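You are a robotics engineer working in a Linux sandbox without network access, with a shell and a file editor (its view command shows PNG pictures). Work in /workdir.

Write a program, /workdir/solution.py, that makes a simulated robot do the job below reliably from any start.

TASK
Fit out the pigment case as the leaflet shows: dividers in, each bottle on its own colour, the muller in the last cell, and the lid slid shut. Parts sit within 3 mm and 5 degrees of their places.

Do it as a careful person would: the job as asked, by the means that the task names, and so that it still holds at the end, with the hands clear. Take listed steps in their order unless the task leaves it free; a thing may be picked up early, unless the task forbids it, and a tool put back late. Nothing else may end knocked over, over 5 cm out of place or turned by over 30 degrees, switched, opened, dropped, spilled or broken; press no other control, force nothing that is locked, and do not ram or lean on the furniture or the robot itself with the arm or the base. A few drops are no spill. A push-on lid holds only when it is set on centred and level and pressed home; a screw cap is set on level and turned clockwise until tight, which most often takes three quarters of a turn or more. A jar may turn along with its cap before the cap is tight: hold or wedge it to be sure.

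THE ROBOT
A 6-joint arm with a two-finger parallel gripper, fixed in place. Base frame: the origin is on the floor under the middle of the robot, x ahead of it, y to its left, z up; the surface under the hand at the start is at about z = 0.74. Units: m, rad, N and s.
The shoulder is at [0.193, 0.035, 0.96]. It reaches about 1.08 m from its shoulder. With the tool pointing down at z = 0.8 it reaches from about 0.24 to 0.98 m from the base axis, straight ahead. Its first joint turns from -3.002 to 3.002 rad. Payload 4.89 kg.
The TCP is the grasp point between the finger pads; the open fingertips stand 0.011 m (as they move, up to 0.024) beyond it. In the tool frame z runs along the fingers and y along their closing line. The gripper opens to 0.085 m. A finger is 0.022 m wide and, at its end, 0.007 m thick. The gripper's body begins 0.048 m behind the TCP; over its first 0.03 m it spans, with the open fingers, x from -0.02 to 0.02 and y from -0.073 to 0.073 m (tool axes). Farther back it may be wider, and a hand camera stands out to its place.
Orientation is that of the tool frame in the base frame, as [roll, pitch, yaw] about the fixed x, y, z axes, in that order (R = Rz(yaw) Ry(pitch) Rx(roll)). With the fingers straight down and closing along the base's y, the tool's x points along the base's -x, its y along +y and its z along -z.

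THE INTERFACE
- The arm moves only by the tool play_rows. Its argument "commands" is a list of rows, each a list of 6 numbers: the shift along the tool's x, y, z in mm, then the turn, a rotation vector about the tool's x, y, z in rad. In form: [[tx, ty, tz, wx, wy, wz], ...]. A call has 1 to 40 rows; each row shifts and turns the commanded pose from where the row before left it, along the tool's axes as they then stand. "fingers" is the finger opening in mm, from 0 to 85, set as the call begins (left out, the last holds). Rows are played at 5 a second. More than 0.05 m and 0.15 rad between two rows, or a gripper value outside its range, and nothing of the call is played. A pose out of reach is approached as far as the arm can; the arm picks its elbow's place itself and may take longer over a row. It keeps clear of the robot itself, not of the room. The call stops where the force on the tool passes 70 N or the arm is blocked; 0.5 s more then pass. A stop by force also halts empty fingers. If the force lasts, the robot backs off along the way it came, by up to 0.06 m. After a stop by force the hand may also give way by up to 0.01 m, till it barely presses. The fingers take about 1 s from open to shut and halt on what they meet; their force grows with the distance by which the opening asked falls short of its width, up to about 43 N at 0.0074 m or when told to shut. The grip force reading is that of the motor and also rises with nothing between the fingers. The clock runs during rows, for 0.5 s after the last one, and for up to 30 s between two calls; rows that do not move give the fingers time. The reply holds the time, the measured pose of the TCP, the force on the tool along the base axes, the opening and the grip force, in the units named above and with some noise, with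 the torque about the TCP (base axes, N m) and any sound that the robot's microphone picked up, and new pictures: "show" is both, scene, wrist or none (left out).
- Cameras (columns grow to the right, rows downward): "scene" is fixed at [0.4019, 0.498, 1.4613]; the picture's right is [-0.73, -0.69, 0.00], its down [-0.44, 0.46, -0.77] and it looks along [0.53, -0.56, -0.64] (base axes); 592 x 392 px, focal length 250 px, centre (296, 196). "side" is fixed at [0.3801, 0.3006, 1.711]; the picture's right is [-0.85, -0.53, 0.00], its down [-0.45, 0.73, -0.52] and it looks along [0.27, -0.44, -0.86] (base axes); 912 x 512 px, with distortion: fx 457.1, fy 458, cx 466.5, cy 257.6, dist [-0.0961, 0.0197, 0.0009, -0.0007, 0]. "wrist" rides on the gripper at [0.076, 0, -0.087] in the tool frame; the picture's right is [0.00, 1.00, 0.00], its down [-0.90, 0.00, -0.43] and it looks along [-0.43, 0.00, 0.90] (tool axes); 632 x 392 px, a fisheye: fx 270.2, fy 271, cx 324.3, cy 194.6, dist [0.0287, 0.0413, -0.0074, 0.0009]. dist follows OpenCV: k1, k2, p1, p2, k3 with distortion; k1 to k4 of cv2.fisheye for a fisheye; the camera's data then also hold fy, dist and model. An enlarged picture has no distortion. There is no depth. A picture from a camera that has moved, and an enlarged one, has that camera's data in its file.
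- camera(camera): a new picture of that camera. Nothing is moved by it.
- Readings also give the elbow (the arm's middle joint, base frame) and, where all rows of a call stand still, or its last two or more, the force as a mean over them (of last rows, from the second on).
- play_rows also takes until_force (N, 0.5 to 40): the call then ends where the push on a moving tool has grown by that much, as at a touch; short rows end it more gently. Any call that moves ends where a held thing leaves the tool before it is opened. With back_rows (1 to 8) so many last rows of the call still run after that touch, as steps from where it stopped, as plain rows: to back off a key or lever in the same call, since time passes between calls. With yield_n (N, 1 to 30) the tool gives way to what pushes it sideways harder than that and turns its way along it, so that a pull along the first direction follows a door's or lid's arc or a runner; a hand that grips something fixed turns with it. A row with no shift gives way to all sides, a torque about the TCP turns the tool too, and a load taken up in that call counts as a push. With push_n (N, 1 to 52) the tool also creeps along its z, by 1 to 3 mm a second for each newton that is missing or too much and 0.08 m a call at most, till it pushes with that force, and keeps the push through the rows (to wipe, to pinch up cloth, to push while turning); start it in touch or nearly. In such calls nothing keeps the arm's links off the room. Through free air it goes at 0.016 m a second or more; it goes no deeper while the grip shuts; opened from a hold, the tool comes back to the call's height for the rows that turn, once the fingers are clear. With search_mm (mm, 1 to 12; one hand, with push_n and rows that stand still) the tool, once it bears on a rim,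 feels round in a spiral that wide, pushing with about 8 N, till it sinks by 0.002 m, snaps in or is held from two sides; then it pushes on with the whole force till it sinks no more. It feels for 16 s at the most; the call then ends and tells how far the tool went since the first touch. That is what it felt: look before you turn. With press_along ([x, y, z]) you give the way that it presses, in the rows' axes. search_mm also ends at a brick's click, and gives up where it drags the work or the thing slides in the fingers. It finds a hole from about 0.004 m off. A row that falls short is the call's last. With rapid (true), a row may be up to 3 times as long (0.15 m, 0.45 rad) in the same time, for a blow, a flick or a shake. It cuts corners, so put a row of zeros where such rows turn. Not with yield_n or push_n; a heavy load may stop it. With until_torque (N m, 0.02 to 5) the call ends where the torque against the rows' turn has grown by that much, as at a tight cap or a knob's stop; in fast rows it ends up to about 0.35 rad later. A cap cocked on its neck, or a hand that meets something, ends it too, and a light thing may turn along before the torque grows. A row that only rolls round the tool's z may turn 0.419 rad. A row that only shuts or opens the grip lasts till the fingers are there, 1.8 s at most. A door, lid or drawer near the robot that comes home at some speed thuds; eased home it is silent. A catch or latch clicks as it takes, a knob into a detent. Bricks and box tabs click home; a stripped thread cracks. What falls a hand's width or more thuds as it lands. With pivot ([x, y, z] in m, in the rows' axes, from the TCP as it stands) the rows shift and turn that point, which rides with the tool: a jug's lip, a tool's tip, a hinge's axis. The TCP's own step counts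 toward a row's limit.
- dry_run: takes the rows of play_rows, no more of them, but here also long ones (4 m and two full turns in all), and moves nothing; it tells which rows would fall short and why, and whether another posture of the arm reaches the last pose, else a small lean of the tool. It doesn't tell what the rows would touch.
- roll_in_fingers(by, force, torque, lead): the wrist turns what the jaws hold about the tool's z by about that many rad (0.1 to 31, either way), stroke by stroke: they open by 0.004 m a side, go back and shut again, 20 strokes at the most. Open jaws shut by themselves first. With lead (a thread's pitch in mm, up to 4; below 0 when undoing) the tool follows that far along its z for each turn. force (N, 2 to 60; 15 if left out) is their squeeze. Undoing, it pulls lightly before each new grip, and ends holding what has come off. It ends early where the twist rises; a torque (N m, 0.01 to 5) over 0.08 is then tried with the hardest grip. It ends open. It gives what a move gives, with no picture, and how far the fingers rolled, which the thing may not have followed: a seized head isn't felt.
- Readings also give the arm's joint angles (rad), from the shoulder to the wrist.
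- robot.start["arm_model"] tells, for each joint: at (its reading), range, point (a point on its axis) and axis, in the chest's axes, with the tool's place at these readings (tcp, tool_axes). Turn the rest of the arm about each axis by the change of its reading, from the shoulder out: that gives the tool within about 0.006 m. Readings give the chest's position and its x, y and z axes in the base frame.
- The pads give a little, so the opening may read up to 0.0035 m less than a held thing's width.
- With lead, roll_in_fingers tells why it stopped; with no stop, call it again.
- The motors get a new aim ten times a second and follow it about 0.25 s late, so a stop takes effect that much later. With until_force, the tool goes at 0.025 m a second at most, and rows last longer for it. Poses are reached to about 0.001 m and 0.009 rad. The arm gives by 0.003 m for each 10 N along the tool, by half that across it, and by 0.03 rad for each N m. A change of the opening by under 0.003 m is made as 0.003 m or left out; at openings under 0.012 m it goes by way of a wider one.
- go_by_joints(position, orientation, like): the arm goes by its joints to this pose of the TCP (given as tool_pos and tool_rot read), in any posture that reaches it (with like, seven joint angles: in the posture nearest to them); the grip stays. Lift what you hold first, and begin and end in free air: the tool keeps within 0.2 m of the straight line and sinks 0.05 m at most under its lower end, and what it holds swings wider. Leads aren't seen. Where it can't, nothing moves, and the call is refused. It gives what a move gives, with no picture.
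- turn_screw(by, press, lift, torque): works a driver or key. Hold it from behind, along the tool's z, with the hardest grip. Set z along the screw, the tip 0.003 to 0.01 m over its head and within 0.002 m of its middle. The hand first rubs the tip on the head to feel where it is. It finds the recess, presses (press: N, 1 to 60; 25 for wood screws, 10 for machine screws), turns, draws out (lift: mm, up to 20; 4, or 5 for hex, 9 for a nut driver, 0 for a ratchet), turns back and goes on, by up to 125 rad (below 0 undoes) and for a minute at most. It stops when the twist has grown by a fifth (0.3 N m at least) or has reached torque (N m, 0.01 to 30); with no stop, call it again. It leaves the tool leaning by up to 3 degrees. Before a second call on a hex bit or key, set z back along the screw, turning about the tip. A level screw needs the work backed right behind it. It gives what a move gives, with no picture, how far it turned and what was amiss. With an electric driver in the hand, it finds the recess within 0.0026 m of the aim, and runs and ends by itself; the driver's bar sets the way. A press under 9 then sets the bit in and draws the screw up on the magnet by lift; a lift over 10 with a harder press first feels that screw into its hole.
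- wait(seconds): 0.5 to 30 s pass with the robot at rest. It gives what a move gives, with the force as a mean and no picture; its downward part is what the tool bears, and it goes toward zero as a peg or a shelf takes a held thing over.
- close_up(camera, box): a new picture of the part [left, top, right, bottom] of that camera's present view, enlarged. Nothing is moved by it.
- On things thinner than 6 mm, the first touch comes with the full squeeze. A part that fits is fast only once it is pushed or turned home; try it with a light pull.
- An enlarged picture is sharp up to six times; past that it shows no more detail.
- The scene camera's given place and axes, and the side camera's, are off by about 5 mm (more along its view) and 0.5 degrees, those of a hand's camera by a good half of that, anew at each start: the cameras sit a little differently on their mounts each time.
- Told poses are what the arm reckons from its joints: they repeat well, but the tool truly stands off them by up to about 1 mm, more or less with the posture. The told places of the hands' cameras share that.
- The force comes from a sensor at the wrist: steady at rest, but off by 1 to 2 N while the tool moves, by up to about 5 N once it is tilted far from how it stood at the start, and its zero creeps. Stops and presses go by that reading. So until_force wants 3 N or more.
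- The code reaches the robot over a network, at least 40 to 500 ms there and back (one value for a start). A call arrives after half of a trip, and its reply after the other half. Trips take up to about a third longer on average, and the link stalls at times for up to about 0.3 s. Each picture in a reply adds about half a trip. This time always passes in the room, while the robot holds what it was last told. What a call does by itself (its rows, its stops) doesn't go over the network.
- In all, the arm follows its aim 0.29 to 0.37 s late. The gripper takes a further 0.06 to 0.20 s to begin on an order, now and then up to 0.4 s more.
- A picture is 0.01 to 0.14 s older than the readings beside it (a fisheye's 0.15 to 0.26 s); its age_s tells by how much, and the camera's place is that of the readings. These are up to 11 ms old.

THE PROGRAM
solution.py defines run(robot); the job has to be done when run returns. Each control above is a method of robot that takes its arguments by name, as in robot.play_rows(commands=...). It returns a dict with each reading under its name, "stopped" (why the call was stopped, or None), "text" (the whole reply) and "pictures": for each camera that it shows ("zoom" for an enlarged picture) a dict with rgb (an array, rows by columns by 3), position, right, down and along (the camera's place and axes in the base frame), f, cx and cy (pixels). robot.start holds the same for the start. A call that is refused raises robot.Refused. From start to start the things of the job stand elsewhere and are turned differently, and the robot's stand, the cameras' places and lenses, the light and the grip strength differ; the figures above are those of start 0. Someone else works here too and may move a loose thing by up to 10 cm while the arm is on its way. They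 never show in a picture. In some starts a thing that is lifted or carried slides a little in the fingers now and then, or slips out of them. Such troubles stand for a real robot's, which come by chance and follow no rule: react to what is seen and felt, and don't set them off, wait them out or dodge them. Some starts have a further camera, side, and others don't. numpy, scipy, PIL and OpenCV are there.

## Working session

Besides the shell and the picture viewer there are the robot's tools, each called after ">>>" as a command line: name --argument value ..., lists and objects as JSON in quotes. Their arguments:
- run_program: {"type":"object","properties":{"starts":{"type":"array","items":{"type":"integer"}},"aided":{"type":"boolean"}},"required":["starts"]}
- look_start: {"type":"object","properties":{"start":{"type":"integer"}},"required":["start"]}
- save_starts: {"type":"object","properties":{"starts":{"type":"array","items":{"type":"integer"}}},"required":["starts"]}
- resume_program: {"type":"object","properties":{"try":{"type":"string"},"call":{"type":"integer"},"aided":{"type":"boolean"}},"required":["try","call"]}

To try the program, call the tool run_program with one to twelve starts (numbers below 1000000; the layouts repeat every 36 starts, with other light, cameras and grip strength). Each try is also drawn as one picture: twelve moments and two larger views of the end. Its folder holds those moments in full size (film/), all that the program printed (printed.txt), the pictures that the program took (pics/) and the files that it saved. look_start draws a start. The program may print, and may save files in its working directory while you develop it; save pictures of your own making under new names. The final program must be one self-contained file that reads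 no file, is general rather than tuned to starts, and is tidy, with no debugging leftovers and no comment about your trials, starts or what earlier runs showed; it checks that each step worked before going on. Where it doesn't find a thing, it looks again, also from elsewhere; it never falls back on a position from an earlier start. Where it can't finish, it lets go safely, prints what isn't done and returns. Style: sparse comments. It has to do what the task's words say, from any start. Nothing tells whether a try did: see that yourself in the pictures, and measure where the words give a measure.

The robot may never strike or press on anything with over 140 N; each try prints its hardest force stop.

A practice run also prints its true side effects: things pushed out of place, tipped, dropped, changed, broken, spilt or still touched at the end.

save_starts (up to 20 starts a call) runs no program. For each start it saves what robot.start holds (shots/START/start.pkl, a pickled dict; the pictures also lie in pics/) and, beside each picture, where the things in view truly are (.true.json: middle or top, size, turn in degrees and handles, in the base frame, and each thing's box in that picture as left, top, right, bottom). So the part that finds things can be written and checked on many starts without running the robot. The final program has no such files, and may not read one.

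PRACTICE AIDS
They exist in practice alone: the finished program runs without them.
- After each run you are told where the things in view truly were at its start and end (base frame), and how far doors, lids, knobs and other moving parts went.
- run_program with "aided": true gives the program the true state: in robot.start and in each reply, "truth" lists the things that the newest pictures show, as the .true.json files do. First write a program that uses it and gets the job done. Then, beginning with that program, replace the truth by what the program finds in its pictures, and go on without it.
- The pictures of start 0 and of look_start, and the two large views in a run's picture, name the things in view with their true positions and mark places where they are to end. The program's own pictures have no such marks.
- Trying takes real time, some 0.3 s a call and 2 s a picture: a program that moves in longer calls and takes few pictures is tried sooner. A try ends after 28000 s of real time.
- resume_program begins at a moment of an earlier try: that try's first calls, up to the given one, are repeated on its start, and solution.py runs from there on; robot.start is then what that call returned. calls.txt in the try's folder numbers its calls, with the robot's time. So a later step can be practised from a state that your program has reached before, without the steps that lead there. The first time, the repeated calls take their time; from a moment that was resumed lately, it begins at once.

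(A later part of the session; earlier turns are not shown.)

>>> run_program --starts '[135,136,137,138,139,140,141,142,143,144,145,146]'

```text
start 135: the program ran to its end; ended at 941 s after 384 calls; force stops 0; side effects: none; picture: runs/030_start135/film.png
truly, at the start (base frame, m): long divider middle [0.441, 0.342, 0.772], turned -45.0 degrees; short divider middle [0.844, 0.257, 0.772], turned -45.0 degrees; short divider middle [0.809, 0.222, 0.772], turned -45.0 degrees; short divider middle [0.774, 0.187, 0.772], turned -45.0 degrees; ultramarine bottle middle [0.21, 0.48, 0.771], turned -62.0 degrees; malachite bottle middle [0.297, 0.709, 0.778], turned -142.0 degrees; yellow ochre bottle middle [0.332, 0.614, 0.778], turned -30.0 degrees; cinnabar bottle middle [0.234, 0.613, 0.778], turned -151.0 degrees; vine black bottle middle [0.304, 0.795, 0.761], turned -138.0 degrees; chalk white bottle middle [0.257, 0.384, 0.76], turned 137.0 degrees; violet earth bottle middle [0.438, 0.682, 0.778], turned -132.0 degrees; stone muller middle [0.342, 0.502, 0.778], turned -117.0 degrees; sliding lid middle [0.664, 0.155, 0.773], turned -45.0 degrees
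truly, at the end (base frame, m): long divider middle [0.544, 0.446, 0.777], turned 135.0 degrees; short divider middle [0.582, 0.408, 0.777], turned -135.0 degrees; short divider middle [0.544, 0.446, 0.777], turned -135.0 degrees; short divider middle [0.506, 0.483, 0.777], turned -135.0 degrees; ultramarine bottle middle [0.507, 0.519, 0.786], turned 147.0 degrees; malachite bottle middle [0.544, 0.482, 0.786], turned -153.0 degrees; yellow ochre bottle middle [0.582, 0.445, 0.786], turned -38.0 degrees; cinnabar bottle middle [0.618, 0.407, 0.786], turned 141.0 degrees; vine black bottle middle [0.47, 0.483, 0.786], turned 96.0 degrees; chalk white bottle middle [0.507, 0.446, 0.786], turned -83.0 degrees; violet earth bottle middle [0.544, 0.408, 0.786], turned -144.0 degrees; stone muller middle [0.582, 0.371, 0.786], turned -77.0 degrees; sliding lid middle [0.547, 0.443, 0.829], turned -45.0 degrees; pigment case middle [0.544, 0.445, 0.79], turned -45.0 degrees; pigment case leaflet middle [0.72, 0.579, 0.873], turned -45.0 degrees; pigment case work board middle [0.537, 0.395, 0.752], turned -45.0 degrees
The case is fitted out and shut.

start 136: the program ran to its end; ended at 825 s after 346 calls; force stops 0; side effects: none; picture: runs/030_start136/film.png
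truly, at the start (base frame, m): long divider middle [0.547, 0.448, 0.772], turned -45.0 degrees; short divider middle [0.95, 0.363, 0.772], turned -45.0 degrees; short divider middle [0.915, 0.328, 0.772], turned -45.0 degrees; short divider middle [0.88, 0.293, 0.772], turned -45.0 degrees; ultramarine bottle middle [0.293, 0.651, 0.778], turned -149.0 degrees; malachite bottle middle [0.362, 0.775, 0.778], turned 55.0 degrees; yellow ochre bottle middle [0.449, 0.82, 0.778], turned 25.0 degrees; cinnabar bottle middle [0.421, 0.684, 0.778], turned -27.0 degrees; vine black bottle middle [0.404, 0.569, 0.778], turned -40.0 degrees; chalk white bottle middle [0.332, 0.699, 0.778], turned -45.0 degrees; violet earth bottle middle [0.535, 0.808, 0.778], turned -130.0 degrees; stone muller middle [0.487, 0.416, 0.772], turned -39.0 degrees; sliding lid middle [0.77, 0.261, 0.773], turned -45.0 degrees
truly, at the end (base frame, m): long divider middle [0.65, 0.551, 0.777], turned 135.0 degrees; short divider middle [0.687, 0.514, 0.777], turned 45.0 degrees; short divider middle [0.65, 0.551, 0.777], turned -135.0 degrees; short divider middle [0.612, 0.589, 0.777], turned -135.0 degrees; ultramarine bottle middle [0.613, 0.627, 0.786], turned -113.0 degrees; malachite bottle middle [0.65, 0.589, 0.786], turned 40.0 degrees; yellow ochre bottle middle [0.688, 0.552, 0.786], turned 8.0 degrees; cinnabar bottle middle [0.725, 0.514, 0.786], turned -74.0 degrees; vine black bottle middle [0.575, 0.589, 0.786], turned -84.0 degrees; chalk white bottle middle [0.612, 0.55, 0.786], turned -62.0 degrees; violet earth bottle middle [0.65, 0.514, 0.786], turned -136.0 degrees; stone muller middle [0.687, 0.476, 0.786], turned 21.0 degrees; sliding lid middle [0.652, 0.549,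 0.829], turned -45.0 degrees; pigment case middle [0.65, 0.551, 0.79], turned -45.0 degrees; pigment case leaflet middle [0.826, 0.685, 0.873], turned -45.0 degrees; pigment case work board middle [0.643, 0.501, 0.752], turned -45.0 degrees
The case is fitted out and shut.

start 137: the program ran to its end; ended at 1013 s after 415 calls; force stops 0; side effects: none; picture: runs/030_start137/film.png
truly, at the start (base frame, m): long divider middle [0.754, -0.07, 0.772], turned -90.0 degrees; short divider middle [0.979, -0.415, 0.772], turned -90.0 degrees; short divider middle [0.929, -0.415, 0.772], turned -90.0 degrees; short divider middle [0.879, -0.415, 0.772], turned -90.0 degrees; ultramarine bottle middle [0.849, 0.205, 0.778], turned 60.0 degrees; malachite bottle middle [0.959, 0.11, 0.778], turned -90.0 degrees; yellow ochre bottle middle [0.869, 0.321, 0.771], turned 65.0 degrees; cinnabar bottle middle [0.655, -0.149, 0.761], turned -99.0 degrees; vine black bottle middle [0.952, 0.288, 0.778], turned 37.0 degrees; chalk white bottle middle [0.78, 0.287, 0.778], turned 151.0 degrees; violet earth bottle middle [0.95, 0.199, 0.778], turned 3.0 degrees; stone muller middle [0.688, 0.197, 0.772], turned 74.0 degrees; sliding lid middle [0.779, -0.36, 0.773], turned -90.0 degrees
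truly, at the end (base frame, m): long divider middle [0.899, -0.07, 0.777], turned 90.0 degrees; short divider middle [0.899, -0.123, 0.777], turned 0.0 degrees; short divider middle [0.899, -0.07, 0.777], turned 0.0 degrees; short divider middle [0.899, -0.017, 0.777], turned 180.0 degrees; ultramarine bottle middle [0.926, 0.01, 0.786], turned 104.0 degrees; malachite bottle middle [0.926, -0.043, 0.786], turned -98.0 degrees; yellow ochre bottle middle [0.926, -0.096, 0.786], turned 51.0 degrees; cinnabar bottle middle [0.927, -0.15, 0.786], turned -53.0 degrees; vine black bottle middle [0.873, 0.01, 0.786], turned 162.0 degrees; chalk white bottle middle [0.873, -0.043, 0.786], turned 139.0 degrees; violet earth bottle middle [0.873, -0.097, 0.786], turned 4.0 degrees; stone muller middle [0.873, -0.15, 0.786], turned -69.0 degrees; sliding lid middle [0.9, -0.073, 0.829], turned -90.0 degrees; pigment case middle [0.899, -0.07, 0.79], turned -90.0 degrees; pigment case work board middle [0.859, -0.1, 0.752], turned -90.0 degrees; pigment case leaflet middle [1.119, -0.1, 0.873], turned -90.0 degrees
short divider: stopped in row 7: the held thing left the tool; the commanded pose is now the measured one
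muller: stopped in row 6: the held thing left the tool; the commanded pose is now the measured one
The case is fitted out and shut.

start 138: the program ran to its end; ended at 6362 s after 2875 calls; force stops 0; side effects: none; picture: runs/030_start138/film.png
truly, at the start (base frame, m): long divider middle [0.654, -0.12, 0.772], turned -90.0 degrees; short divider middle [0.879, -0.465, 0.772], turned -90.0 degrees; short divider middle [0.829, -0.465, 0.772], turned -90.0 degrees; short divider middle [0.779, -0.465, 0.772], turned -90.0 degrees; ultramarine bottle middle [0.547, 0.021, 0.76], turned 132.0 degrees; malachite bottle middle [0.884, 0.115, 0.778], turned -122.0 degrees; yellow ochre bottle middle [0.9, 0.272, 0.771], turned -78.0 degrees; cinnabar bottle middle [0.685, 0.06, 0.778], turned 34.0 degrees; vine black bottle middle [0.963, 0.204, 0.76], turned -82.0 degrees; chalk white bottle middle [0.589, 0.152, 0.772], turned -137.0 degrees; violet earth bottle middle [0.667, 0.218, 0.778], turned 79.0 degrees; stone muller middle [0.794, 0.114, 0.778], turned -128.0 degrees; sliding lid middle [0.679, -0.41, 0.773], turned -90.0 degrees
truly, at the end (base frame, m): long divider middle [0.785, -0.116, 0.782], turned 94.0 degrees; short divider middle [0.788, -0.169, 0.781], turned 4.0 degrees; short divider middle [0.785, -0.116, 0.782], turned -176.0 degrees; short divider middle [0.781, -0.063, 0.782], turned -176.0 degrees; ultramarine bottle middle [0.807, -0.034, 0.79], turned -37.0 degrees; malachite bottle middle [0.885, 0.115, 0.778], turned -122.0 degrees; yellow ochre bottle middle [0.9, 0.274, 0.771], turned -80.0 degrees; cinnabar bottle middle [0.685, 0.06, 0.778], turned 34.0 degrees; vine black bottle middle [0.963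, 0.204, 0.76], turned -82.0 degrees; chalk white bottle middle [0.586, 0.152, 0.771], turned -135.0 degrees; violet earth bottle middle [0.668, 0.218, 0.778], turned 79.0 degrees; stone muller middle [0.795, 0.114, 0.778], turned -128.0 degrees; sliding lid middle [0.679, -0.41, 0.773], turned -90.0 degrees; pigment case middle [0.785, -0.115, 0.795], turned -86.0 degrees; pigment case work board middle [0.759, -0.15, 0.752], turned -90.0 degrees; pigment case leaflet middle [1.019, -0.15, 0.873], turned -90.0 degrees
short divider: it does not go in
short divider: it does not go in
short divider: it is not where it was
short divider: its place is not seen
short divider: it does not go in
short divider: it does not go in
short divider: it does not go in
short divider: its place is not seen
short divider: it does not go in
short divider: it does not go in
short divider: it does not go in
short divider: it does not go in
short divider: its place is not seen
short divider: it does not go in
short divider: its place is not seen
short divider: its place is not seen
short divider: it does not go in
short divider: it does not go in
short divider: its place is not seen
short divider: it does not go in
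short divider: it does not go in
short divider: it does not go in
short divider: its place is not seen
short divider: it does not go in
short divider: it does not go in
short divider: its place is not seen
short divider: it does not go in
short divider: it does not go in
short divider: it does not go in
short divider: it does not go in
short divider: it does not go in
short divider: it does not go in
short divider: its place is not seen
short divider: it does not go in
short divider: it does not go in
ultramarine: it does not go in
ultramarine: its place is not seen
Stopped: the ultramarine cannot be fitted.
Not done: ultramarine, malachite, yellow ochre, cinnabar, vine black, chalk white, violet earth, muller, lid

start 139: the program ran to its end; ended at 930 s after 403 calls; force stops 0; side effects: none; picture: runs/030_start139/film.png
truly, at the start (base frame, m): long divider middle [0.654, -0.17, 0.772], turned -90.0 degrees; short divider middle [0.879, -0.515, 0.772], turned -90.0 degrees; short divider middle [0.829, -0.515, 0.772], turned -90.0 degrees; short divider middle [0.779, -0.515, 0.772], turned -90.0 degrees; ultramarine bottle middle [0.622, 0.021, 0.778], turned 31.0 degrees; malachite bottle middle [0.859, 0.01, 0.778], turned -90.0 degrees; yellow ochre bottle middle [0.748, 0.147, 0.778], turned -96.0 degrees; cinnabar bottle middle [0.77, 0.019, 0.778], turned -130.0 degrees; vine black bottle middle [0.857, 0.223, 0.771], turned 122.0 degrees; chalk white bottle middle [0.638, 0.169, 0.778], turned -157.0 degrees; violet earth bottle middle [0.901, 0.075, 0.778], turned 170.0 degrees; stone muller middle [0.769, 0.085, 0.778], turned -90.0 degrees; sliding lid middle [0.679, -0.46, 0.773], turned -90.0 degrees; pigment case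 middle [0.799, -0.17, 0.79], turned -90.0 degrees; pigment case work board middle [0.759, -0.2, 0.752], turned -90.0 degrees
truly, at the end (base frame, m): long divider middle [0.8, -0.169, 0.777], turned 90.0 degrees; short divider middle [0.8, -0.222, 0.777], turned 0.0 degrees; short divider middle [0.8, -0.169, 0.777], turned 180.0 degrees; short divider middle [0.8, -0.115, 0.777], turned 180.0 degrees; ultramarine bottle middle [0.827, -0.089, 0.786], turned 85.0 degrees; malachite bottle middle [0.827, -0.142, 0.786], turned -83.0 degrees; yellow ochre bottle middle [0.826, -0.195, 0.786], turned -97.0 degrees; cinnabar bottle middle [0.826, -0.248, 0.786], turned -163.0 degrees; vine black bottle middle [0.774, -0.09, 0.786], turned 147.0 degrees; chalk white bottle middle [0.773, -0.143, 0.786], turned -156.0 degrees; violet earth bottle middle [0.773, -0.195, 0.786], turned 175.0 degrees; stone muller middle [0.774, -0.248, 0.786], turned -49.0 degrees; sliding lid middle [0.8, -0.172, 0.829], turned -90.0 degrees; pigment case middle [0.8, -0.169, 0.79], turned -90.0 degrees; pigment case leaflet middle [1.019, -0.2, 0.873], turned -90.0 degrees; pigment case work board middle [0.759, -0.2, 0.752], turned -90.0 degrees
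long divider: stopped in row 17: the held thing left the tool; the commanded pose is now the measured one
The case is fitted out and shut.

start 140: the program ran to its end; ended at 800 s after 329 calls; force stops 0; side effects: none; picture: runs/030_start140/film.png
truly, at the start (base frame, m): long divider middle [0.704, -0.12, 0.772], turned -90.0 degrees; short divider middle [0.929, -0.465, 0.772], turned -90.0 degrees; short divider middle [0.879, -0.465, 0.772], turned -90.0 degrees; short divider middle [0.829, -0.465, 0.772], turned -90.0 degrees; ultramarine bottle middle [0.729, 0.135, 0.778], turned -90.0 degrees; malachite bottle middle [0.909, 0.06, 0.778], turned -90.0 degrees; yellow ochre bottle middle [0.669, 0.194, 0.778], turned -174.0 degrees; cinnabar bottle middle [0.679, 0.062, 0.778], turned 118.0 degrees; vine black bottle middle [0.747, 0.231, 0.778], turned -118.0 degrees; chalk white bottle middle [0.98, 0.208, 0.771], turned 178.0 degrees; violet earth bottle middle [0.894, 0.158, 0.778], turned 127.0 degrees; stone muller middle [0.828, 0.078, 0.778], turned -14.0 degrees; sliding lid middle [0.729, -0.41, 0.773], turned -90.0 degrees; pigment case middle [0.849, -0.12, 0.79], turned -90.0 degrees; pigment case work board middle [0.809, -0.15, 0.752], turned -90.0 degrees
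truly, at the end (base frame, m): long divider middle [0.849, -0.118, 0.777], turned 90.0 degrees; short divider middle [0.849, -0.172, 0.777], turned 0.0 degrees; short divider middle [0.849, -0.119, 0.777], turned -179.0 degrees; short divider middle [0.848, -0.066, 0.777], turned -179.0 degrees; ultramarine bottle middle [0.877, -0.039, 0.786], turned -38.0 degrees; malachite bottle middle [0.875, -0.092, 0.786], turned -92.0 degrees; yellow ochre bottle middle [0.876, -0.145, 0.786], turned -174.0 degrees; cinnabar bottle middle [0.876, -0.198, 0.786], turned 75.0 degrees; vine black bottle middle [0.823, -0.039, 0.786], turned -175.0 degrees; chalk white bottle middle [0.821, -0.093, 0.786], turned 28.0 degrees; violet earth bottle middle [0.823, -0.145, 0.786], turned 132.0 degrees; stone muller middle [0.824, -0.198, 0.786], turned 29.0 degrees; sliding lid middle [0.849, -0.123, 0.829], turned -90.0 degrees; pigment case middle [0.849, -0.119, 0.79], turned -90.0 degrees; pigment case leaflet middle [1.069, -0.15, 0.873], turned -90.0 degrees; pigment case work board middle [0.809, -0.15, 0.752], turned -90.0 degrees
The case is fitted out and shut.

start 141: the program ran to its end; ended at 869 s after 348 calls; force stops 0; side effects: none; picture: runs/030_start141/film.png
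truly, at the start (base frame, m): long divider middle [0.654, -0.12, 0.772], turned -90.0 degrees; short divider middle [0.879, -0.465, 0.772], turned -90.0 degrees; short divider middle [0.829, -0.465, 0.772], turned -90.0 degrees; short divider middle [0.779, -0.465, 0.772], turned -90.0 degrees; ultramarine bottle middle [0.679, 0.032, 0.778], turned 65.0 degrees; malachite bottle middle [0.79, 0.049, 0.778], turned -113.0 degrees; yellow ochre bottle middle [0.657, 0.103, 0.778], turned -87.0 degrees; cinnabar bottle middle [0.547, 0.256, 0.76], turned -132.0 degrees; vine black bottle middle [0.86, 0.27, 0.772], turned -76.0 degrees; chalk white bottle middle [0.693, 0.203, 0.778], turned 141.0 degrees; violet earth bottle middle [0.885, 0.177, 0.778], turned 168.0 degrees; stone muller middle [0.59, -0.02, 0.772], turned -178.0 degrees; sliding lid middle [0.679, -0.41, 0.773], turned -90.0 degrees
truly, at the end (base frame, m): long divider middle [0.8, -0.119, 0.777], turned 90.0 degrees; short divider middle [0.799, -0.172, 0.777], turned -180.0 degrees; short divider middle [0.8, -0.119, 0.777], turned 180.0 degrees; short divider middle [0.8, -0.066, 0.777], turned -180.0 degrees; ultramarine bottle middle [0.827, -0.04, 0.786], turned 101.0 degrees; malachite bottle middle [0.827, -0.094, 0.786], turned -52.0 degrees; yellow ochre bottle middle [0.826, -0.146, 0.786], turned -89.0 degrees; cinnabar bottle middle [0.825, -0.199, 0.786], turned 0.0 degrees; vine black bottle middle [0.773, -0.04, 0.786], turned -34.0 degrees; chalk white bottle middle [0.773, -0.093, 0.786], turned 141.0 degrees; violet earth bottle middle [0.773, -0.146, 0.786], turned 164.0 degrees; stone muller middle [0.773, -0.198, 0.786], turned -120.0 degrees; sliding lid middle [0.8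, -0.123, 0.829], turned -90.0 degrees; pigment case middle [0.799, -0.119, 0.79], turned -90.0 degrees; pigment case leaflet middle [1.019, -0.15, 0.873], turned -90.0 degrees; pigment case work board middle [0.759, -0.15, 0.752], turned -90.0 degrees
ultramarine: the grip missed
The case is fitted out and shut.

start 142: the program ran to its end; ended at 1318 s after 537 calls; force stops 0; side effects: none; picture: runs/030_start142/film.png
truly, at the start (base frame, m): long divider middle [0.654, -0.12, 0.772], turned -90.0 degrees; short divider middle [0.879, -0.465, 0.772], turned -90.0 degrees; short divider middle [0.829, -0.465, 0.772], turned -90.0 degrees; short divider middle [0.779, -0.465, 0.772], turned -90.0 degrees; ultramarine bottle middle [0.588, 0.146, 0.771], turned -13.0 degrees; malachite bottle middle [0.783, 0.049, 0.778], turned 149.0 degrees; yellow ochre bottle middle [0.67, 0.124, 0.778], turned 60.0 degrees; cinnabar bottle middle [0.705, 0.04, 0.778], turned 97.0 degrees; vine black bottle middle [0.854, 0.3, 0.761], turned 175.0 degrees; chalk white bottle middle [0.776, 0.208, 0.778], turned 89.0 degrees; violet earth bottle middle [0.897, 0.129, 0.778], turned -36.0 degrees; stone muller middle [0.614, -0.059, 0.778], turned 91.0 degrees; sliding lid middle [0.679, -0.41, 0.773], turned -90.0 degrees; pigment case middle [0.799, -0.12, 0.79], turned -90.0 degrees; pigment case work board middle [0.759, -0.15, 0.752], turned -90.0 degrees
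truly, at the end (base frame, m): long divider middle [0.799, -0.119, 0.777], turned 90.0 degrees; short divider middle [0.799, -0.172, 0.777], turned -180.0 degrees; short divider middle [0.8, -0.12, 0.777], turned 0.0 degrees; short divider middle [0.799, -0.066, 0.777], turned -180.0 degrees; ultramarine bottle middle [0.826, -0.04, 0.786], turned 25.0 degrees; malachite bottle middle [0.825, -0.093, 0.786], turned 155.0 degrees; yellow ochre bottle middle [0.826, -0.146, 0.786], turned 64.0 degrees; cinnabar bottle middle [0.825, -0.199, 0.786], turned 54.0 degrees; vine black bottle middle [0.773, -0.04, 0.786], turned 53.0 degrees; chalk white bottle middle [0.772, -0.093, 0.786], turned 78.0 degrees; violet earth bottle middle [0.773, -0.146, 0.786], turned -38.0 degrees; stone muller middle [0.774, -0.199, 0.786], turned 149.0 degrees; sliding lid middle [0.8, -0.123, 0.829], turned -90.0 degrees; pigment case middle [0.799, -0.119, 0.79], turned -90.0 degrees; pigment case leaflet middle [1.019, -0.15, 0.873], turned -90.0 degrees; pigment case work board middle [0.759, -0.15, 0.752], turned -90.0 degrees
short divider: stopped in row 5: the held thing left the tool; the commanded pose is now the measured one
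ultramarine: stopped in row 35: the held thing left the tool; the commanded pose is now the measured one
The case is fitted out and shut.

start 143: the program ran to its end; ended at 1118 s after 467 calls; force stops 0; side effects: none; picture: runs/030_start143/film.png
truly, at the start (base frame, m): long divider middle [0.704, -0.12, 0.772], turned -90.0 degrees; short divider middle [0.929, -0.465, 0.772], turned -90.0 degrees; short divider middle [0.879, -0.465, 0.772], turned -90.0 degrees; short divider middle [0.829, -0.465, 0.772], turned -90.0 degrees; ultramarine bottle middle [0.732, 0.083, 0.778], turned 82.0 degrees; malachite bottle middle [0.78, 0.144, 0.778], turned 0.0 degrees; yellow ochre bottle middle [0.854, 0.214, 0.778], turned 28.0 degrees; cinnabar bottle middle [0.81, 0.041, 0.778], turned -57.0 degrees; vine black bottle middle [0.928, 0.299, 0.761], turned 180.0 degrees; chalk white bottle middle [0.678, 0.238, 0.778], turned -88.0 degrees; violet earth bottle middle [0.755, 0.212, 0.778], turned 20.0 degrees; stone muller middle [0.662, 0.166, 0.778], turned 53.0 degrees; sliding lid middle [0.729, -0.41, 0.773], turned -90.0 degrees
truly, at the end (base frame, m): long divider middle [0.85, -0.119, 0.777], turned 90.0 degrees; short divider middle [0.851, -0.171, 0.777], turned 180.0 degrees; short divider middle [0.85, -0.119, 0.777], turned 180.0 degrees; short divider middle [0.85, -0.066, 0.777], turned -180.0 degrees; ultramarine bottle middle [0.877, -0.039, 0.786], turned 128.0 degrees; malachite bottle middle [0.877, -0.092, 0.786], turned -1.0 degrees; yellow ochre bottle middle [0.877, -0.145, 0.786], turned 16.0 degrees; cinnabar bottle middle [0.876, -0.198, 0.786], turned -65.0 degrees; vine black bottle middle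 [0.823, -0.039, 0.786], turned 77.0 degrees; chalk white bottle middle [0.824, -0.092, 0.786], turned -102.0 degrees; violet earth bottle middle [0.824, -0.145, 0.786], turned 16.0 degrees; stone muller middle [0.824, -0.197, 0.786], turned 21.0 degrees; sliding lid middle [0.851, -0.122, 0.829], turned -90.0 degrees; pigment case middle [0.85, -0.119, 0.79], turned -90.0 degrees; pigment case leaflet middle [1.069, -0.15, 0.873], turned -90.0 degrees; pigment case work board middle [0.809, -0.15, 0.752], turned -90.0 degrees
short divider: stopped in row 40: the held thing left the tool; the commanded pose is now the measured one
short divider: the grip missed
malachite: the grip missed
muller: stopped in row 7: the held thing left the tool; the commanded pose is now the measured one
The case is fitted out and shut.

start 144: the program ran to its end; ended at 936 s after 386 calls; force stops 0; side effects: none; picture: runs/030_start144/film.png
truly, at the start (base frame, m): long divider middle [0.604, -0.22, 0.772], turned -90.0 degrees; short divider middle [0.829, -0.565, 0.772], turned -90.0 degrees; short divider middle [0.779, -0.565, 0.772], turned -90.0 degrees; short divider middle [0.729, -0.565, 0.772], turned -90.0 degrees; ultramarine bottle middle [0.537, 0.031, 0.771], turned 8.0 degrees; malachite bottle middle [0.881, 0.034, 0.771], turned -120.0 degrees; yellow ochre bottle middle [0.666, 0.146, 0.778], turned -141.0 degrees; cinnabar bottle middle [0.787, 0.042, 0.778], turned -86.0 degrees; vine black bottle middle [0.921, 0.118, 0.76], turned -101.0 degrees; chalk white bottle middle [0.566, 0.207, 0.76], turned 170.0 degrees; violet earth bottle middle [0.613, 0.046, 0.778], turned 155.0 degrees; stone muller middle [0.637, -0.044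, 0.778], turned 69.0 degrees; sliding lid middle [0.629, -0.51, 0.773], turned -90.0 degrees
truly, at the end (base frame, m): long divider middle [0.749, -0.219, 0.777], turned -90.0 degrees; short divider middle [0.749, -0.272, 0.777], turned -180.0 degrees; short divider middle [0.749, -0.219, 0.777], turned -180.0 degrees; short divider middle [0.749, -0.166, 0.777], turned -180.0 degrees; ultramarine bottle middle [0.775, -0.14, 0.786], turned -112.0 degrees; malachite bottle middle [0.776, -0.193, 0.786], turned -107.0 degrees; yellow ochre bottle middle [0.776, -0.246, 0.786], turned -144.0 degrees; cinnabar bottle middle [0.776, -0.3, 0.786], turned -126.0 degrees; vine black bottle middle [0.723, -0.14, 0.786], turned -99.0 degrees; chalk white bottle middle [0.722, -0.193, 0.786], turned 59.0 degrees; violet earth bottle middle [0.723, -0.246, 0.786], turned 163.0 degrees; stone muller middle [0.723, -0.299, 0.786], turned 138.0 degrees; sliding lid middle [0.749, -0.223, 0.829], turned -90.0 degrees; pigment case middle [0.749, -0.22, 0.79], turned -90.0 degrees; pigment case leaflet middle [0.969, -0.25, 0.873], turned -90.0 degrees; pigment case work board middle [0.709, -0.25, 0.752], turned -90.0 degrees
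long divider: stopped in row 6: the held thing left the tool; the commanded pose is now the measured one
The case is fitted out and shut.

start 145: the program ran to its end; ended at 884 s after 354 calls; force stops 0; side effects: none; picture: runs/030_start145/film.png
truly, at the start (base frame, m): long divider middle [0.654, -0.17, 0.772], turned -90.0 degrees; short divider middle [0.879, -0.515, 0.772], turned -90.0 degrees; short divider middle [0.829, -0.515, 0.772], turned -90.0 degrees; short divider middle [0.779, -0.515, 0.772], turned -90.0 degrees; ultramarine bottle middle [0.554, 0.11, 0.76], turned 88.0 degrees; malachite bottle middle [0.859, 0.01, 0.778], turned -90.0 degrees; yellow ochre bottle middle [0.898, 0.148, 0.778], turned -166.0 degrees; cinnabar bottle middle [0.587, -0.216, 0.771], turned 114.0 degrees; vine black bottle middle [0.699, 0.042, 0.778], turned -88.0 degrees; chalk white bottle middle [0.632, 0.025, 0.778], turned 46.0 degrees; violet earth bottle middle [0.698, 0.191, 0.778], turned 147.0 degrees; stone muller middle [0.79, 0.017, 0.778], turned 90.0 degrees; sliding lid middle [0.679, -0.46, 0.773], turned -90.0 degrees
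truly, at the end (base frame, m): long divider middle [0.8, -0.17, 0.777], turned 90.0 degrees; short divider middle [0.799, -0.223, 0.777], turned 180.0 degrees; short divider middle [0.8, -0.17, 0.777], turned 180.0 degrees; short divider middle [0.799, -0.117, 0.777], turned 0.0 degrees; ultramarine bottle middle [0.826, -0.091, 0.786], turned -137.0 degrees; malachite bottle middle [0.826, -0.143, 0.786], turned -84.0 degrees; yellow ochre bottle middle [0.826, -0.196, 0.786], turned -174.0 degrees; cinnabar bottle middle [0.827, -0.25, 0.786], turned -125.0 degrees; vine black bottle middle [0.772, -0.091, 0.786], turned -121.0 degrees; chalk white bottle middle [0.773, -0.144, 0.786], turned 57.0 degrees; violet earth bottle middle [0.773, -0.196, 0.786], turned 136.0 degrees; stone muller middle [0.773, -0.249, 0.786], turned 140.0 degrees; sliding lid middle [0.8, -0.174, 0.829], turned -90.0 degrees; pigment case middle [0.799, -0.17, 0.79], turned -90.0 degrees; pigment case leaflet middle [1.019, -0.2, 0.873], turned -90.0 degrees; pigment case work board middle [0.759, -0.2, 0.752], turned -90.0 degrees
The case is fitted out and shut.

start 146: the program ran to its end; ended at 1416 s after 641 calls; force stops 0; side effects: none; picture: runs/030_start146/film.png
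truly, at the start (base frame, m): long divider middle [0.704, -0.27, 0.772], turned -90.0 degrees; short divider middle [0.929, -0.615, 0.772], turned -90.0 degrees; short divider middle [0.879, -0.615, 0.772], turned -90.0 degrees; short divider middle [0.829, -0.615, 0.772], turned -90.0 degrees; ultramarine bottle middle [0.636, -0.313, 0.771], turned 102.0 degrees; malachite bottle middle [0.733, -0.094, 0.778], turned -77.0 degrees; yellow ochre bottle middle [0.608, -0.14, 0.761], turned 87.0 degrees; cinnabar bottle middle [0.642, 0.117, 0.771], turned 73.0 degrees; vine black bottle middle [0.924, 0.093, 0.778], turned 152.0 degrees; chalk white bottle middle [0.766, 0.092, 0.778], turned 110.0 degrees; violet earth bottle middle [0.954, -0.024, 0.778], turned 104.0 degrees; stone muller middle [0.845, 0.051, 0.778], turned 111.0 degrees; sliding lid middle [0.729, -0.56, 0.773], turned -90.0 degrees; pigment case middle [0.849, -0.27, 0.79], turned -90.0 degrees
truly, at the end (base frame, m): long divider middle [0.85, -0.27, 0.777], turned 90.0 degrees; short divider middle [0.85, -0.322, 0.777], turned -180.0 degrees; short divider middle [0.85, -0.269, 0.777], turned -180.0 degrees; short divider middle [0.85, -0.217, 0.777], turned -180.0 degrees; ultramarine bottle middle [0.877, -0.19, 0.786], turned 15.0 degrees; malachite bottle middle [0.876, -0.244, 0.786], turned -51.0 degrees; yellow ochre bottle middle [0.876, -0.294, 0.786], turned -63.0 degrees; cinnabar bottle middle [0.877, -0.35, 0.786], turned -94.0 degrees; vine black bottle middle [0.823, -0.19, 0.786], turned 176.0 degrees; chalk white bottle middle [0.824, -0.243, 0.786], turned 115.0 degrees; violet earth bottle middle [0.824, -0.296, 0.786], turned 118.0 degrees; stone muller middle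 [0.824, -0.349, 0.786], turned 156.0 degrees; sliding lid middle [0.851, -0.274, 0.829], turned -90.0 degrees; pigment case middle [0.85, -0.27, 0.79], turned -90.0 degrees; pigment case leaflet middle [1.069, -0.3, 0.873], turned -90.0 degrees; pigment case work board middle [0.81, -0.3, 0.752], turned -90.0 degrees
short divider: it does not go in
short divider: stopped in row 6: the held thing left the tool; the commanded pose is now the measured one
ultramarine: stopped in row 39: the held thing left the tool; the commanded pose is now the measured one
The case is fitted out and shut.
```

```bash
cd /workdir && ls && cmp <(cat src/*.py) solution.py && echo same && ls runs | tail -15 && cat runs/030_start138/printed.txt | tail -40
```

```text
bak
dev
pics
runs
shots
solution.py
src
start0
tab.py
same
029_start132
029_start133
029_start134
030_start135
030_start136
030_start137
030_start138
030_start139
030_start140
030_start141
030_start142
030_start143
030_start144
030_start145
030_start146
short divider: it does not go in
short divider: it does not go in
short divider: it is not where it was
short divider: its place is not seen
short divider: it does not go in
short divider: it does not go in
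short divider: it does not go in
short divider: its place is not seen
short divider: it does not go in
short divider: it does not go in
short divider: it does not go in
short divider: it does not go in
short divider: its place is not seen
short divider: it does not go in
short divider: its place is not seen
short divider: its place is not seen
short divider: it does not go in
short divider: it does not go in
short divider: its place is not seen
short divider: it does not go in
short divider: it does not go in
short divider: it does not go in
short divider: its place is not seen
short divider: it does not go in
short divider: it does not go in
short divider: its place is not seen
short divider: it does not go in
short divider: it does not go in
short divider: it does not go in
short divider: it does not go in
short divider: it does not go in
short divider: it does not go in
short divider: its place is not seen
short divider: it does not go in
short divider: it does not go in
ultramarine: it does not go in
ultramarine: its place is not seen
Stopped: the ultramarine cannot be fitted.
Not done: ultramarine, malachite, yellow ochre, cinnabar, vine black, chalk white, violet earth, muller, lid
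```

```bash
cd /workdir && cat src/h_job.py
```

```text
LOOKOUTS = [(-0.27, -0.02), (-0.1, -0.2), (-0.3, 0.15), (-0.38, -0.22), (0.25, -0.15), (0, 0), (0, -0.35)]
FAR_LOOKOUTS = [(-0.5, -0.3), (-0.5, 0), (-0.4, 0.27), (0.33, 0.15), (0.5, -0.2), (0.25, -0.38), (-0.25, -0.38)]


class Job:
    """The steps of the leaflet."""

    def __init__(self, arm, bench, parts):
        self.arm, self.bench = arm, bench
        self.held, self.unloaded = None, 0.0
        bench.parts = parts
        for part, rest in zip(parts, RACKS):
            part.pose = bench.case @ rest
        parts[-1].pose = bench.case @ LID_REST
        bench.face(apply(bench.case, [-0.15, -0.17, 0]), 0.36)
        learn_light(bench, arm.picture())

    def overview(self):
        return Look(self.bench, apply(self.bench.case, Z * 0.04), 0.14, [(5, 0)])

    def seek(self, part, point, hints=()):
        stations = Look.SLANTED if part.paint == "wood" and not self.bench.in_case(point) else Look.STEEP
        part.pose = Look(self.bench, point, part.shape.size + 0.06, stations).find(part, hints)

    def survey(self, thorough=False):
        """Looks for the missing parts: over the table from one place after another, and then in the case.
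        A thorough search follows faint hints too, and trusts nothing that may have rolled since it was seen."""
        arm, bench = self.arm, self.bench
        for part in bench.others(None):
            if thorough and not part.done and not part.racks:
                part.lose()
        places = [part.last for part in bench.missing() if part.last is not None and not thorough]
        places += list(apply(bench.case, [(x, y, 0) for x, y in LOOKOUTS + FAR_LOOKOUTS * thorough]))
        for place in itertools.takewhile(lambda _: bench.missing(), places):
            sightings = []
            with suppress(NoWay):
                bench.face(place, 0.38)
                chart = Chart(bench, arm.picture(), place, 0.36, [WHOLE_CASE])
                sightings = [(*found, part) for part in bench.missing() for found in chart.sightings(part, thorough)]
            for _, point, part in sorted(sightings, key=first, reverse=True):
                if part.pose is None:
                    with suppress(NoWay):
                        self.seek(part, point)
        for x in itertools.takewhile(lambda _: bench.missing(), (-0.07, 0.07, 0)):
            look = Look(bench, apply(bench.case, [x, 0, 0.04]), 0.12)
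            for part in bench.missing():
                part.pose = look.find(part)

    def check(self, part):
        """Looks at the part where it is thought to be."""
        bench, pose = self.bench, part.pose
        if bench.is_home(part, pose):
            sure, seen = Look(bench, part.middle, part.shape.size + 0.06, [(5, 0)]).confirm(part, pose, 1.5 * MM)
            if sure >= 1 and bench.is_home(part, seen):
                part.pose = seen
                return
        part.last = part.middle
        self.seek(part, part.middle, [pose])

    def take(self, part, grasp, gap, pose):
        arm, bench, back = self.arm, self.bench, shift(z=-0.02)
        bench.travel(bench.overhead(pose @ grasp.pose @ back), gap=gap)
        hover = arm.aim
        sure, pose = Look(bench, part.middle, part.shape.size + 0.03, ()).confirm(part, pose, 1.5 * MM)
        if sure < 0.9:
            raise Trouble("it is not where it was")
        part.pose, tool = pose, pose @ grasp.pose
        if arm.move(tool @ back, feel=5):
            arm.move(hover)
            raise Trouble("the hand met something")
        self.unloaded = arm.force[2]
        if not arm.move(tool, feel=5, pace=0.01) or norm((arm.pose - tool)[:3, 3]) < 2.5 * MM:
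            arm.grip(0)
        if abs(arm.gap - grasp.width) > 3.5 * MM:
            arm.grip(gap)
            arm.move(tool @ back, hover, pace=0.02)
            raise Trouble("the grip missed")
        self.held = inv(arm.pose) @ pose
        if grasp.width < 0.01:
            pads, normal = shift(z=fingertip(grasp.width)), self.held[:3, 1]
            self.held = pads @ swing(normal, Y * np.sign(normal[1])) @ inv(pads) @ self.held
            self.held[1, 3] = 0
        part.lose()

    def lift(self, part):
        """Lifts the held part clear of a rack, keeping to the plane of the pads, unless more comes up with it."""
        arm, start = self.arm, self.arm.aim
        closing = start[:3, 1] * (arm.gap < 0.01)
        arm.move(shift(*0.018 * (Z - closing * closing[2])) @ start, pace=0.005)
        if self.unloaded - arm.force[2] > 3.2 and self.bench.in_case(part.last):
            arm.move(start, pace=0.005)
            self.release(part)
            raise Trouble("it is caught")

    def holds(self):
        return self.held is not None and self.arm.gap > 1.2 * MM

    def locate(self, outline, view):
        """The case's pose by the edges of the case or of a rack."""
        bench = self.bench
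        fitted = [part for part in bench.parts if part.done]
        for part in fitted:
            view.hide(apply(part.pose, part.shape.skin))
        case, edges = bench.case, 0
        for play in itertools.takewhile(lambda _: edges < 0.9, (2, 5, 10)):
            spread = np.array([play, play, 0.5, 1, 1, 2.5 * play]) * MM
            seen, share = fit(outline, bench.case, [view], spread, (2 * play, play, min(play, 2.5), 1.2, 1))
            if share > edges + 0.1:
                case, edges = seen, share
        if edges < 0.5:
            raise Trouble("its place is not seen")
        if outline is case_outline:
            before = inv(bench.case)
            bench.case = bench.case @ nudge(six_of(before @ case) * [1, 1, 0, 0, 0, 1])
            for part in fitted:
                part.pose = bench.case @ before @ part.pose
        return case

    def sight(self, part, seat):
        """Sees how the part sits in the fingers, and gives the tool's pose that has it in the seat."""
        arm, bench, shape = self.arm, self.bench, part.shape
        pose, in_case = arm.pose @ self.held, seat.outline is case_outline
        view = arm.picture(apply(arm.pose, [0.025, 0, 0.03]), 0.13)
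        aims = {LID: [(-X * 0.09, 0.1)], SHORT: [(shape.middle, 0.075)]}.get(shape, [])
        views = [view] + [arm.picture(apply(pose, point), half) for point, half in aims]
        pads, trials = arm.pose @ shift(z=fingertip(arm.gap) - 0.006), []
        for play, doubt in ((0.4, 0), (2, 0.03), (5, 0.1)):
            spread = np.array([play, 0.5, 0.2 + play / 2, 8, 20 * play, 8]) * MM
            seen, edges = refit(shape, pose, views, spread, (1.2 + 2 * play, 1 + play / 2, 1, 0.7), pads)
            trials.append((edges - doubt, seen))
        edges, pose = max(trials, key=first)
        if edges > 0.6:
            self.held = inv(arm.pose) @ pose
        elif in_case or not self.holds():
            raise Trouble("it is not seen in the fingers")
        view.hide(apply(pose, shape.skin))
        case = self.locate(seat.outline, view) if seat.outline else bench.case
        tool = case @ seat.pose @ inv(self.held)
        if arm.posture(tool)[0] > arm.length or bench.clearance(tool, arm.gap, part) < -2.5 * MM:
            raise Trouble("it has slid too far in the fingers")
        return tool

    def steady(self, part, goal, tolerance):
        """Makes runs at a tool pose till the held part is within the tolerance (mm, along its own axes)."""
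        arm, skin = self.arm, part.shape.skin
        for attempt in range(6):
            if attempt:
                arm.move(shift(z=3 * MM) @ goal @ turn([0.012] * 3))
            arm.move(goal)
            error = apply(inv(goal @ self.held) @ arm.pose @ self.held, skin) - skin
            if (np.abs(error) < np.multiply(tolerance, MM * (1 + 0.15 * attempt))).all():
                break

    def grope(self, tool, slack):
        """Taps a divider across the rails that it has met, till it goes between them."""
        arm, across = self.arm, self.bench.case[:3, 1]
        for side in (1, -1, 2, -2, 3, -3, 4, -4):
            aside = shift(*across * side * 0.9 * MM) @ tool
            arm.move(shift(z=4 * MM) @ arm.aim, shift(z=0.014) @ aside)
            arm.move(shift(z=-7 * MM) @ aside, feel=4, pace=0.02)
            if arm.pose[2, 3] - tool[2, 3] < slack:
                break

    def lower(self, part, seat):
        arm, bench, shape = self.arm, self.bench, part.shape
        above = bench.clear_of(seat, shift(z=4 * MM))
        bench.travel(shift(z=6 * MM) @ above @ bench.case @ seat.pose @ inv(self.held), apply(self.held, shape.skin))
        for x, y in ((0, 0), (0, 0), (0, 0.85), (0, -0.85), (1.4, 0), (-1.4, 0), (0, 1.7), (0, -1.7)):
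            tool = self.sight(part, seat._replace(pose=seat.pose @ shift(x * MM, y * MM)))
            self.steady(part, above @ tool, (0.8, 0.5 if part.racks else 0.8, 2))
            arm.move(shift(z=-7 * MM) @ tool, feel=4, pace=0.02)
            if seat.outline not in (None, case_outline) and seat.slack < arm.pose[2, 3] - tool[2, 3] < 0.014:
                self.grope(tool, seat.slack)
            elif part.racks and not seat.rough and 2.5 * MM < arm.pose[2, 3] - tool[2, 3] < 0.016:
                arm.move(shift(z=-0.01) @ tool, feel=10, pace=0.003)
            if arm.pose[2, 3] - tool[2, 3] < seat.slack:
                return
            arm.move(above @ tool, pace=0.02)
        raise Trouble("it does not go in")

    def shove(self, tool):
        """Slides the held lid up to its stop, and tells whether that came at this tool pose."""
        arm, along = self.arm, self.bench.case[:3, 0]
        if not arm.move(shift(*along * 0.004) @ tool, feel=5, pace=0.02):
            arm.move(shift(*along * -0.004) @ tool, feel=4, pace=MM)
        return (arm.pose - tool)[:3, 3] @ along < 2 * MM

    def slide(self, part, seat):
        arm, bench = self.arm, self.bench
        outside = bench.clear_of(seat, np.eye(4))
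        bench.travel(outside @ bench.case @ seat.pose @ inv(self.held), apply(self.held, part.shape.skin))
        for y, z in ((0, 0), (0, 1), (0, -1), (1.2, 0), (-1.2, 0), (0, 2), (0, -2), (0, 3)):
            tool = self.sight(part, seat._replace(pose=seat.pose @ shift(0, y * MM, z * MM)))
            self.steady(part, outside @ tool, (2, 0.8, 0.8))
            if self.shove(tool):
                return
            arm.move(outside @ tool, pace=0.015)
        raise Trouble("it does not slide in")

    def release(self, part):
        arm = self.arm
        part.pose, self.held = arm.pose @ self.held, None
        arm.grip(opening(arm.gap))
        ways = shift(z=0.025) @ arm.aim, arm.aim @ shift(z=-0.025)
        arm.move(max(ways, key=lambda pose: self.bench.clearance(pose, 0) + arm.reaches(pose, 0)), pace=0.01)

    def drag(self, tool, shifts):
        arm = self.arm
        unloaded = arm.force[2]
        if arm.move(shift(z=-0.012) @ tool, feel=3.5, pace=0.003):
            arm.wipe(shifts, unloaded + 3.5)

    def push(self, tool, shifts):
        if not self.arm.move(tool, feel=3.5, pace=0.005):
            self.arm.move(shifts[-1] @ tool, feel=4, pace=0.005)
            self.arm.move(shift(*-RUN_UP * unit(shifts[-1][:3, 3])) @ self.arm.aim)

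    def dislodge(self, part):
        """Gets a part out of a tight spot with shut fingers: by pressing on it if it lies flat, else by pushing."""
        arm, bench = self.arm, self.bench
        means = [(3 * (abs(part.pose[2, 1]) < 0.98), plan_drag, self.drag)]
        means += [(2, plan_push, self.push)] * (part.paint == "wood")
        for _, planner, act in sorted(means, key=lambda each: each[0] + 0.7 * part.tried.count(each[1])):
            if found := planner(bench, part):
                break
        else:
            raise NoWay("there is no way to take it")
        tool, shifts = found
        part.tried.append(planner)
        bench.balked.append(tool)
        bench.travel(shift(z=0.025) @ tool, gap=0)
        act(tool, shifts)
        arm.move(shift(z=0.03) @ arm.aim, pace=0.01)
        part.pose = shift(*(arm.aim - tool)[:2, 3]) @ part.pose

    def carry(self, part, grasp, gap, pose, seat):
        arm, bench = self.arm, self.bench
        bench.balked.append(pose @ grasp.pose)
        self.take(part, grasp, gap, pose)
        bench.balked[-1] = bench.case @ seat.pose @ grasp.pose
        if part.racks and on_track(pose, bench.case @ seat.pose):
            way = apply(bench.case @ seat.pose, part.shape.middle) - part.last
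            tool = shift(*pose[:3, 0] * (way @ pose[:3, 0])) @ arm.aim
            if part.shape is LID:
                self.shove(tool)
            else:
                arm.move(tool, feel=8, pace=0.004)
        else:
            self.lift(part)
            (self.lower if seat.out[2] else self.slide)(part, seat)
        self.release(part)
        bench.balked.pop()

    def let_go(self, part):
        """After a mishap, sets down what is still held, or notes where it has fallen."""
        arm, bench, shape = self.arm, self.bench, part.shape
        arm.rest()
        pose = arm.pose @ self.held
        if shape is LID and bench.room(apply(pose, shape.skin)) < 0:
            self.release(part)
        for seats in stopovers(bench, part, pose):
            seat = self.holds() and best_seat(bench, part, inv(self.held), opening(arm.gap), seats)[1]
            if seat:
                with suppress(Trouble):
                    self.lower(part, seat)
                    self.release(part)
        for spot in clearings(bench, part, pose[:3, 3]) if self.holds() else []:
            with suppress(Trouble):
                tool = bench.rested(shape, placed(pose, spot)) @ inv(self.held)
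                bench.travel(shift(z=0.04) @ tool, apply(self.held, shape.skin))
                break
        if self.holds():
            with suppress(Trouble):
                arm.move(shift(z=-0.01) @ bench.rested(shape, arm.aim @ self.held) @ inv(self.held), feel=4, pace=0.02)
            self.release(part)
        if self.held is not None:
            part.pose, self.held = bench.rested(shape, arm.pose @ self.held), None

    def fit_in(self, part):
        """Works on a part till it is seen in its place."""
        part.done, jolts = False, len(self.bench.balked)
        for attempt in range(24):
            try:
                if len(self.bench.balked) > jolts:
                    jolts = len(self.bench.balked)
                    self.locate(case_outline, self.overview().views[0])
                if part.pose is not None and (attempt or part.racks):
                    self.check(part)
                if part.pose is None:
                    self.survey()
                if part.pose is None:
                    self.survey(thorough=True)
                if part.pose is None:
                    break
                if self.bench.is_home(part, part.pose):
                    part.done = True
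                    return
                if step := plan(self.bench, part, part.pose):
                    self.carry(part, *step)
                else:
                    self.dislodge(part)
            except Trouble as trouble:
                print(f"{part.name}: {trouble}")
                if self.held is not None:
                    with suppress(Trouble):
                        self.let_go(part)
        raise Trouble(f"the {part.name} is not found" if part.pose is None else f"the {part.name} cannot be fitted")

    def work(self):
        """Takes the steps in order, and looks the filled cells over before the lid goes on."""
        *contents, lid = self.bench.parts
        self.survey()
        for part in contents:
            self.fit_in(part)
        look = self.overview()
        for part in contents:
            if part.name in CELLS and look.confirm(part, part.pose, 1.5 * MM)[0] < 1:
                self.check(part)
                self.fit_in(part)
        self.fit_in(lid)


def kit():
    """The parts in the leaflet's order."""
    def home(pose, slack=3 * MM):
        return Seat(pose, Z * (RIM + 4 * MM), slack, case_outline)

    racks = [Seat(pose, slack=5.5 * MM, outline=rack_outline(pose, half)) for pose, half in zip(RACKS, RACK_HALVES)]
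    parts = [Part("long divider", LONG, "wood", home(np.eye(4)), racks[:1])]
    parts += [Part("short divider", SHORT, "wood", home(shift(x) @ turn(Z * 90 * DEG)), racks)
              for x in (-PITCH, 0, PITCH)]
    parts += [Part(name, MULLER if name == "muller" else BOTTLE, name, home(shift(*cell), 8 * MM))
              for name, cell in CELLS.items()]
    return parts + [Part("lid", LID, "yellow ochre", Seat(shift(0.003, 0, 0.0597), X * 0.227), [Seat(LID_REST)])]


def run(robot):
    arm, parts = Arm(robot), kit()
    try:
        job = Job(arm, find_case(arm), parts)
        try:
            job.work()
        finally:
            if job.holds():
                arm.grip(opening(arm.gap))
            arm.move(job.bench.overhead(arm.aim, rise=0.05))
    except Trouble as trouble:
        print(f"Stopped: {trouble}.")
    undone = [part.name for part in parts if not part.done]
    print("Not done: " + ", ".join(undone) if undone else "The case is fitted out and shut.")
```

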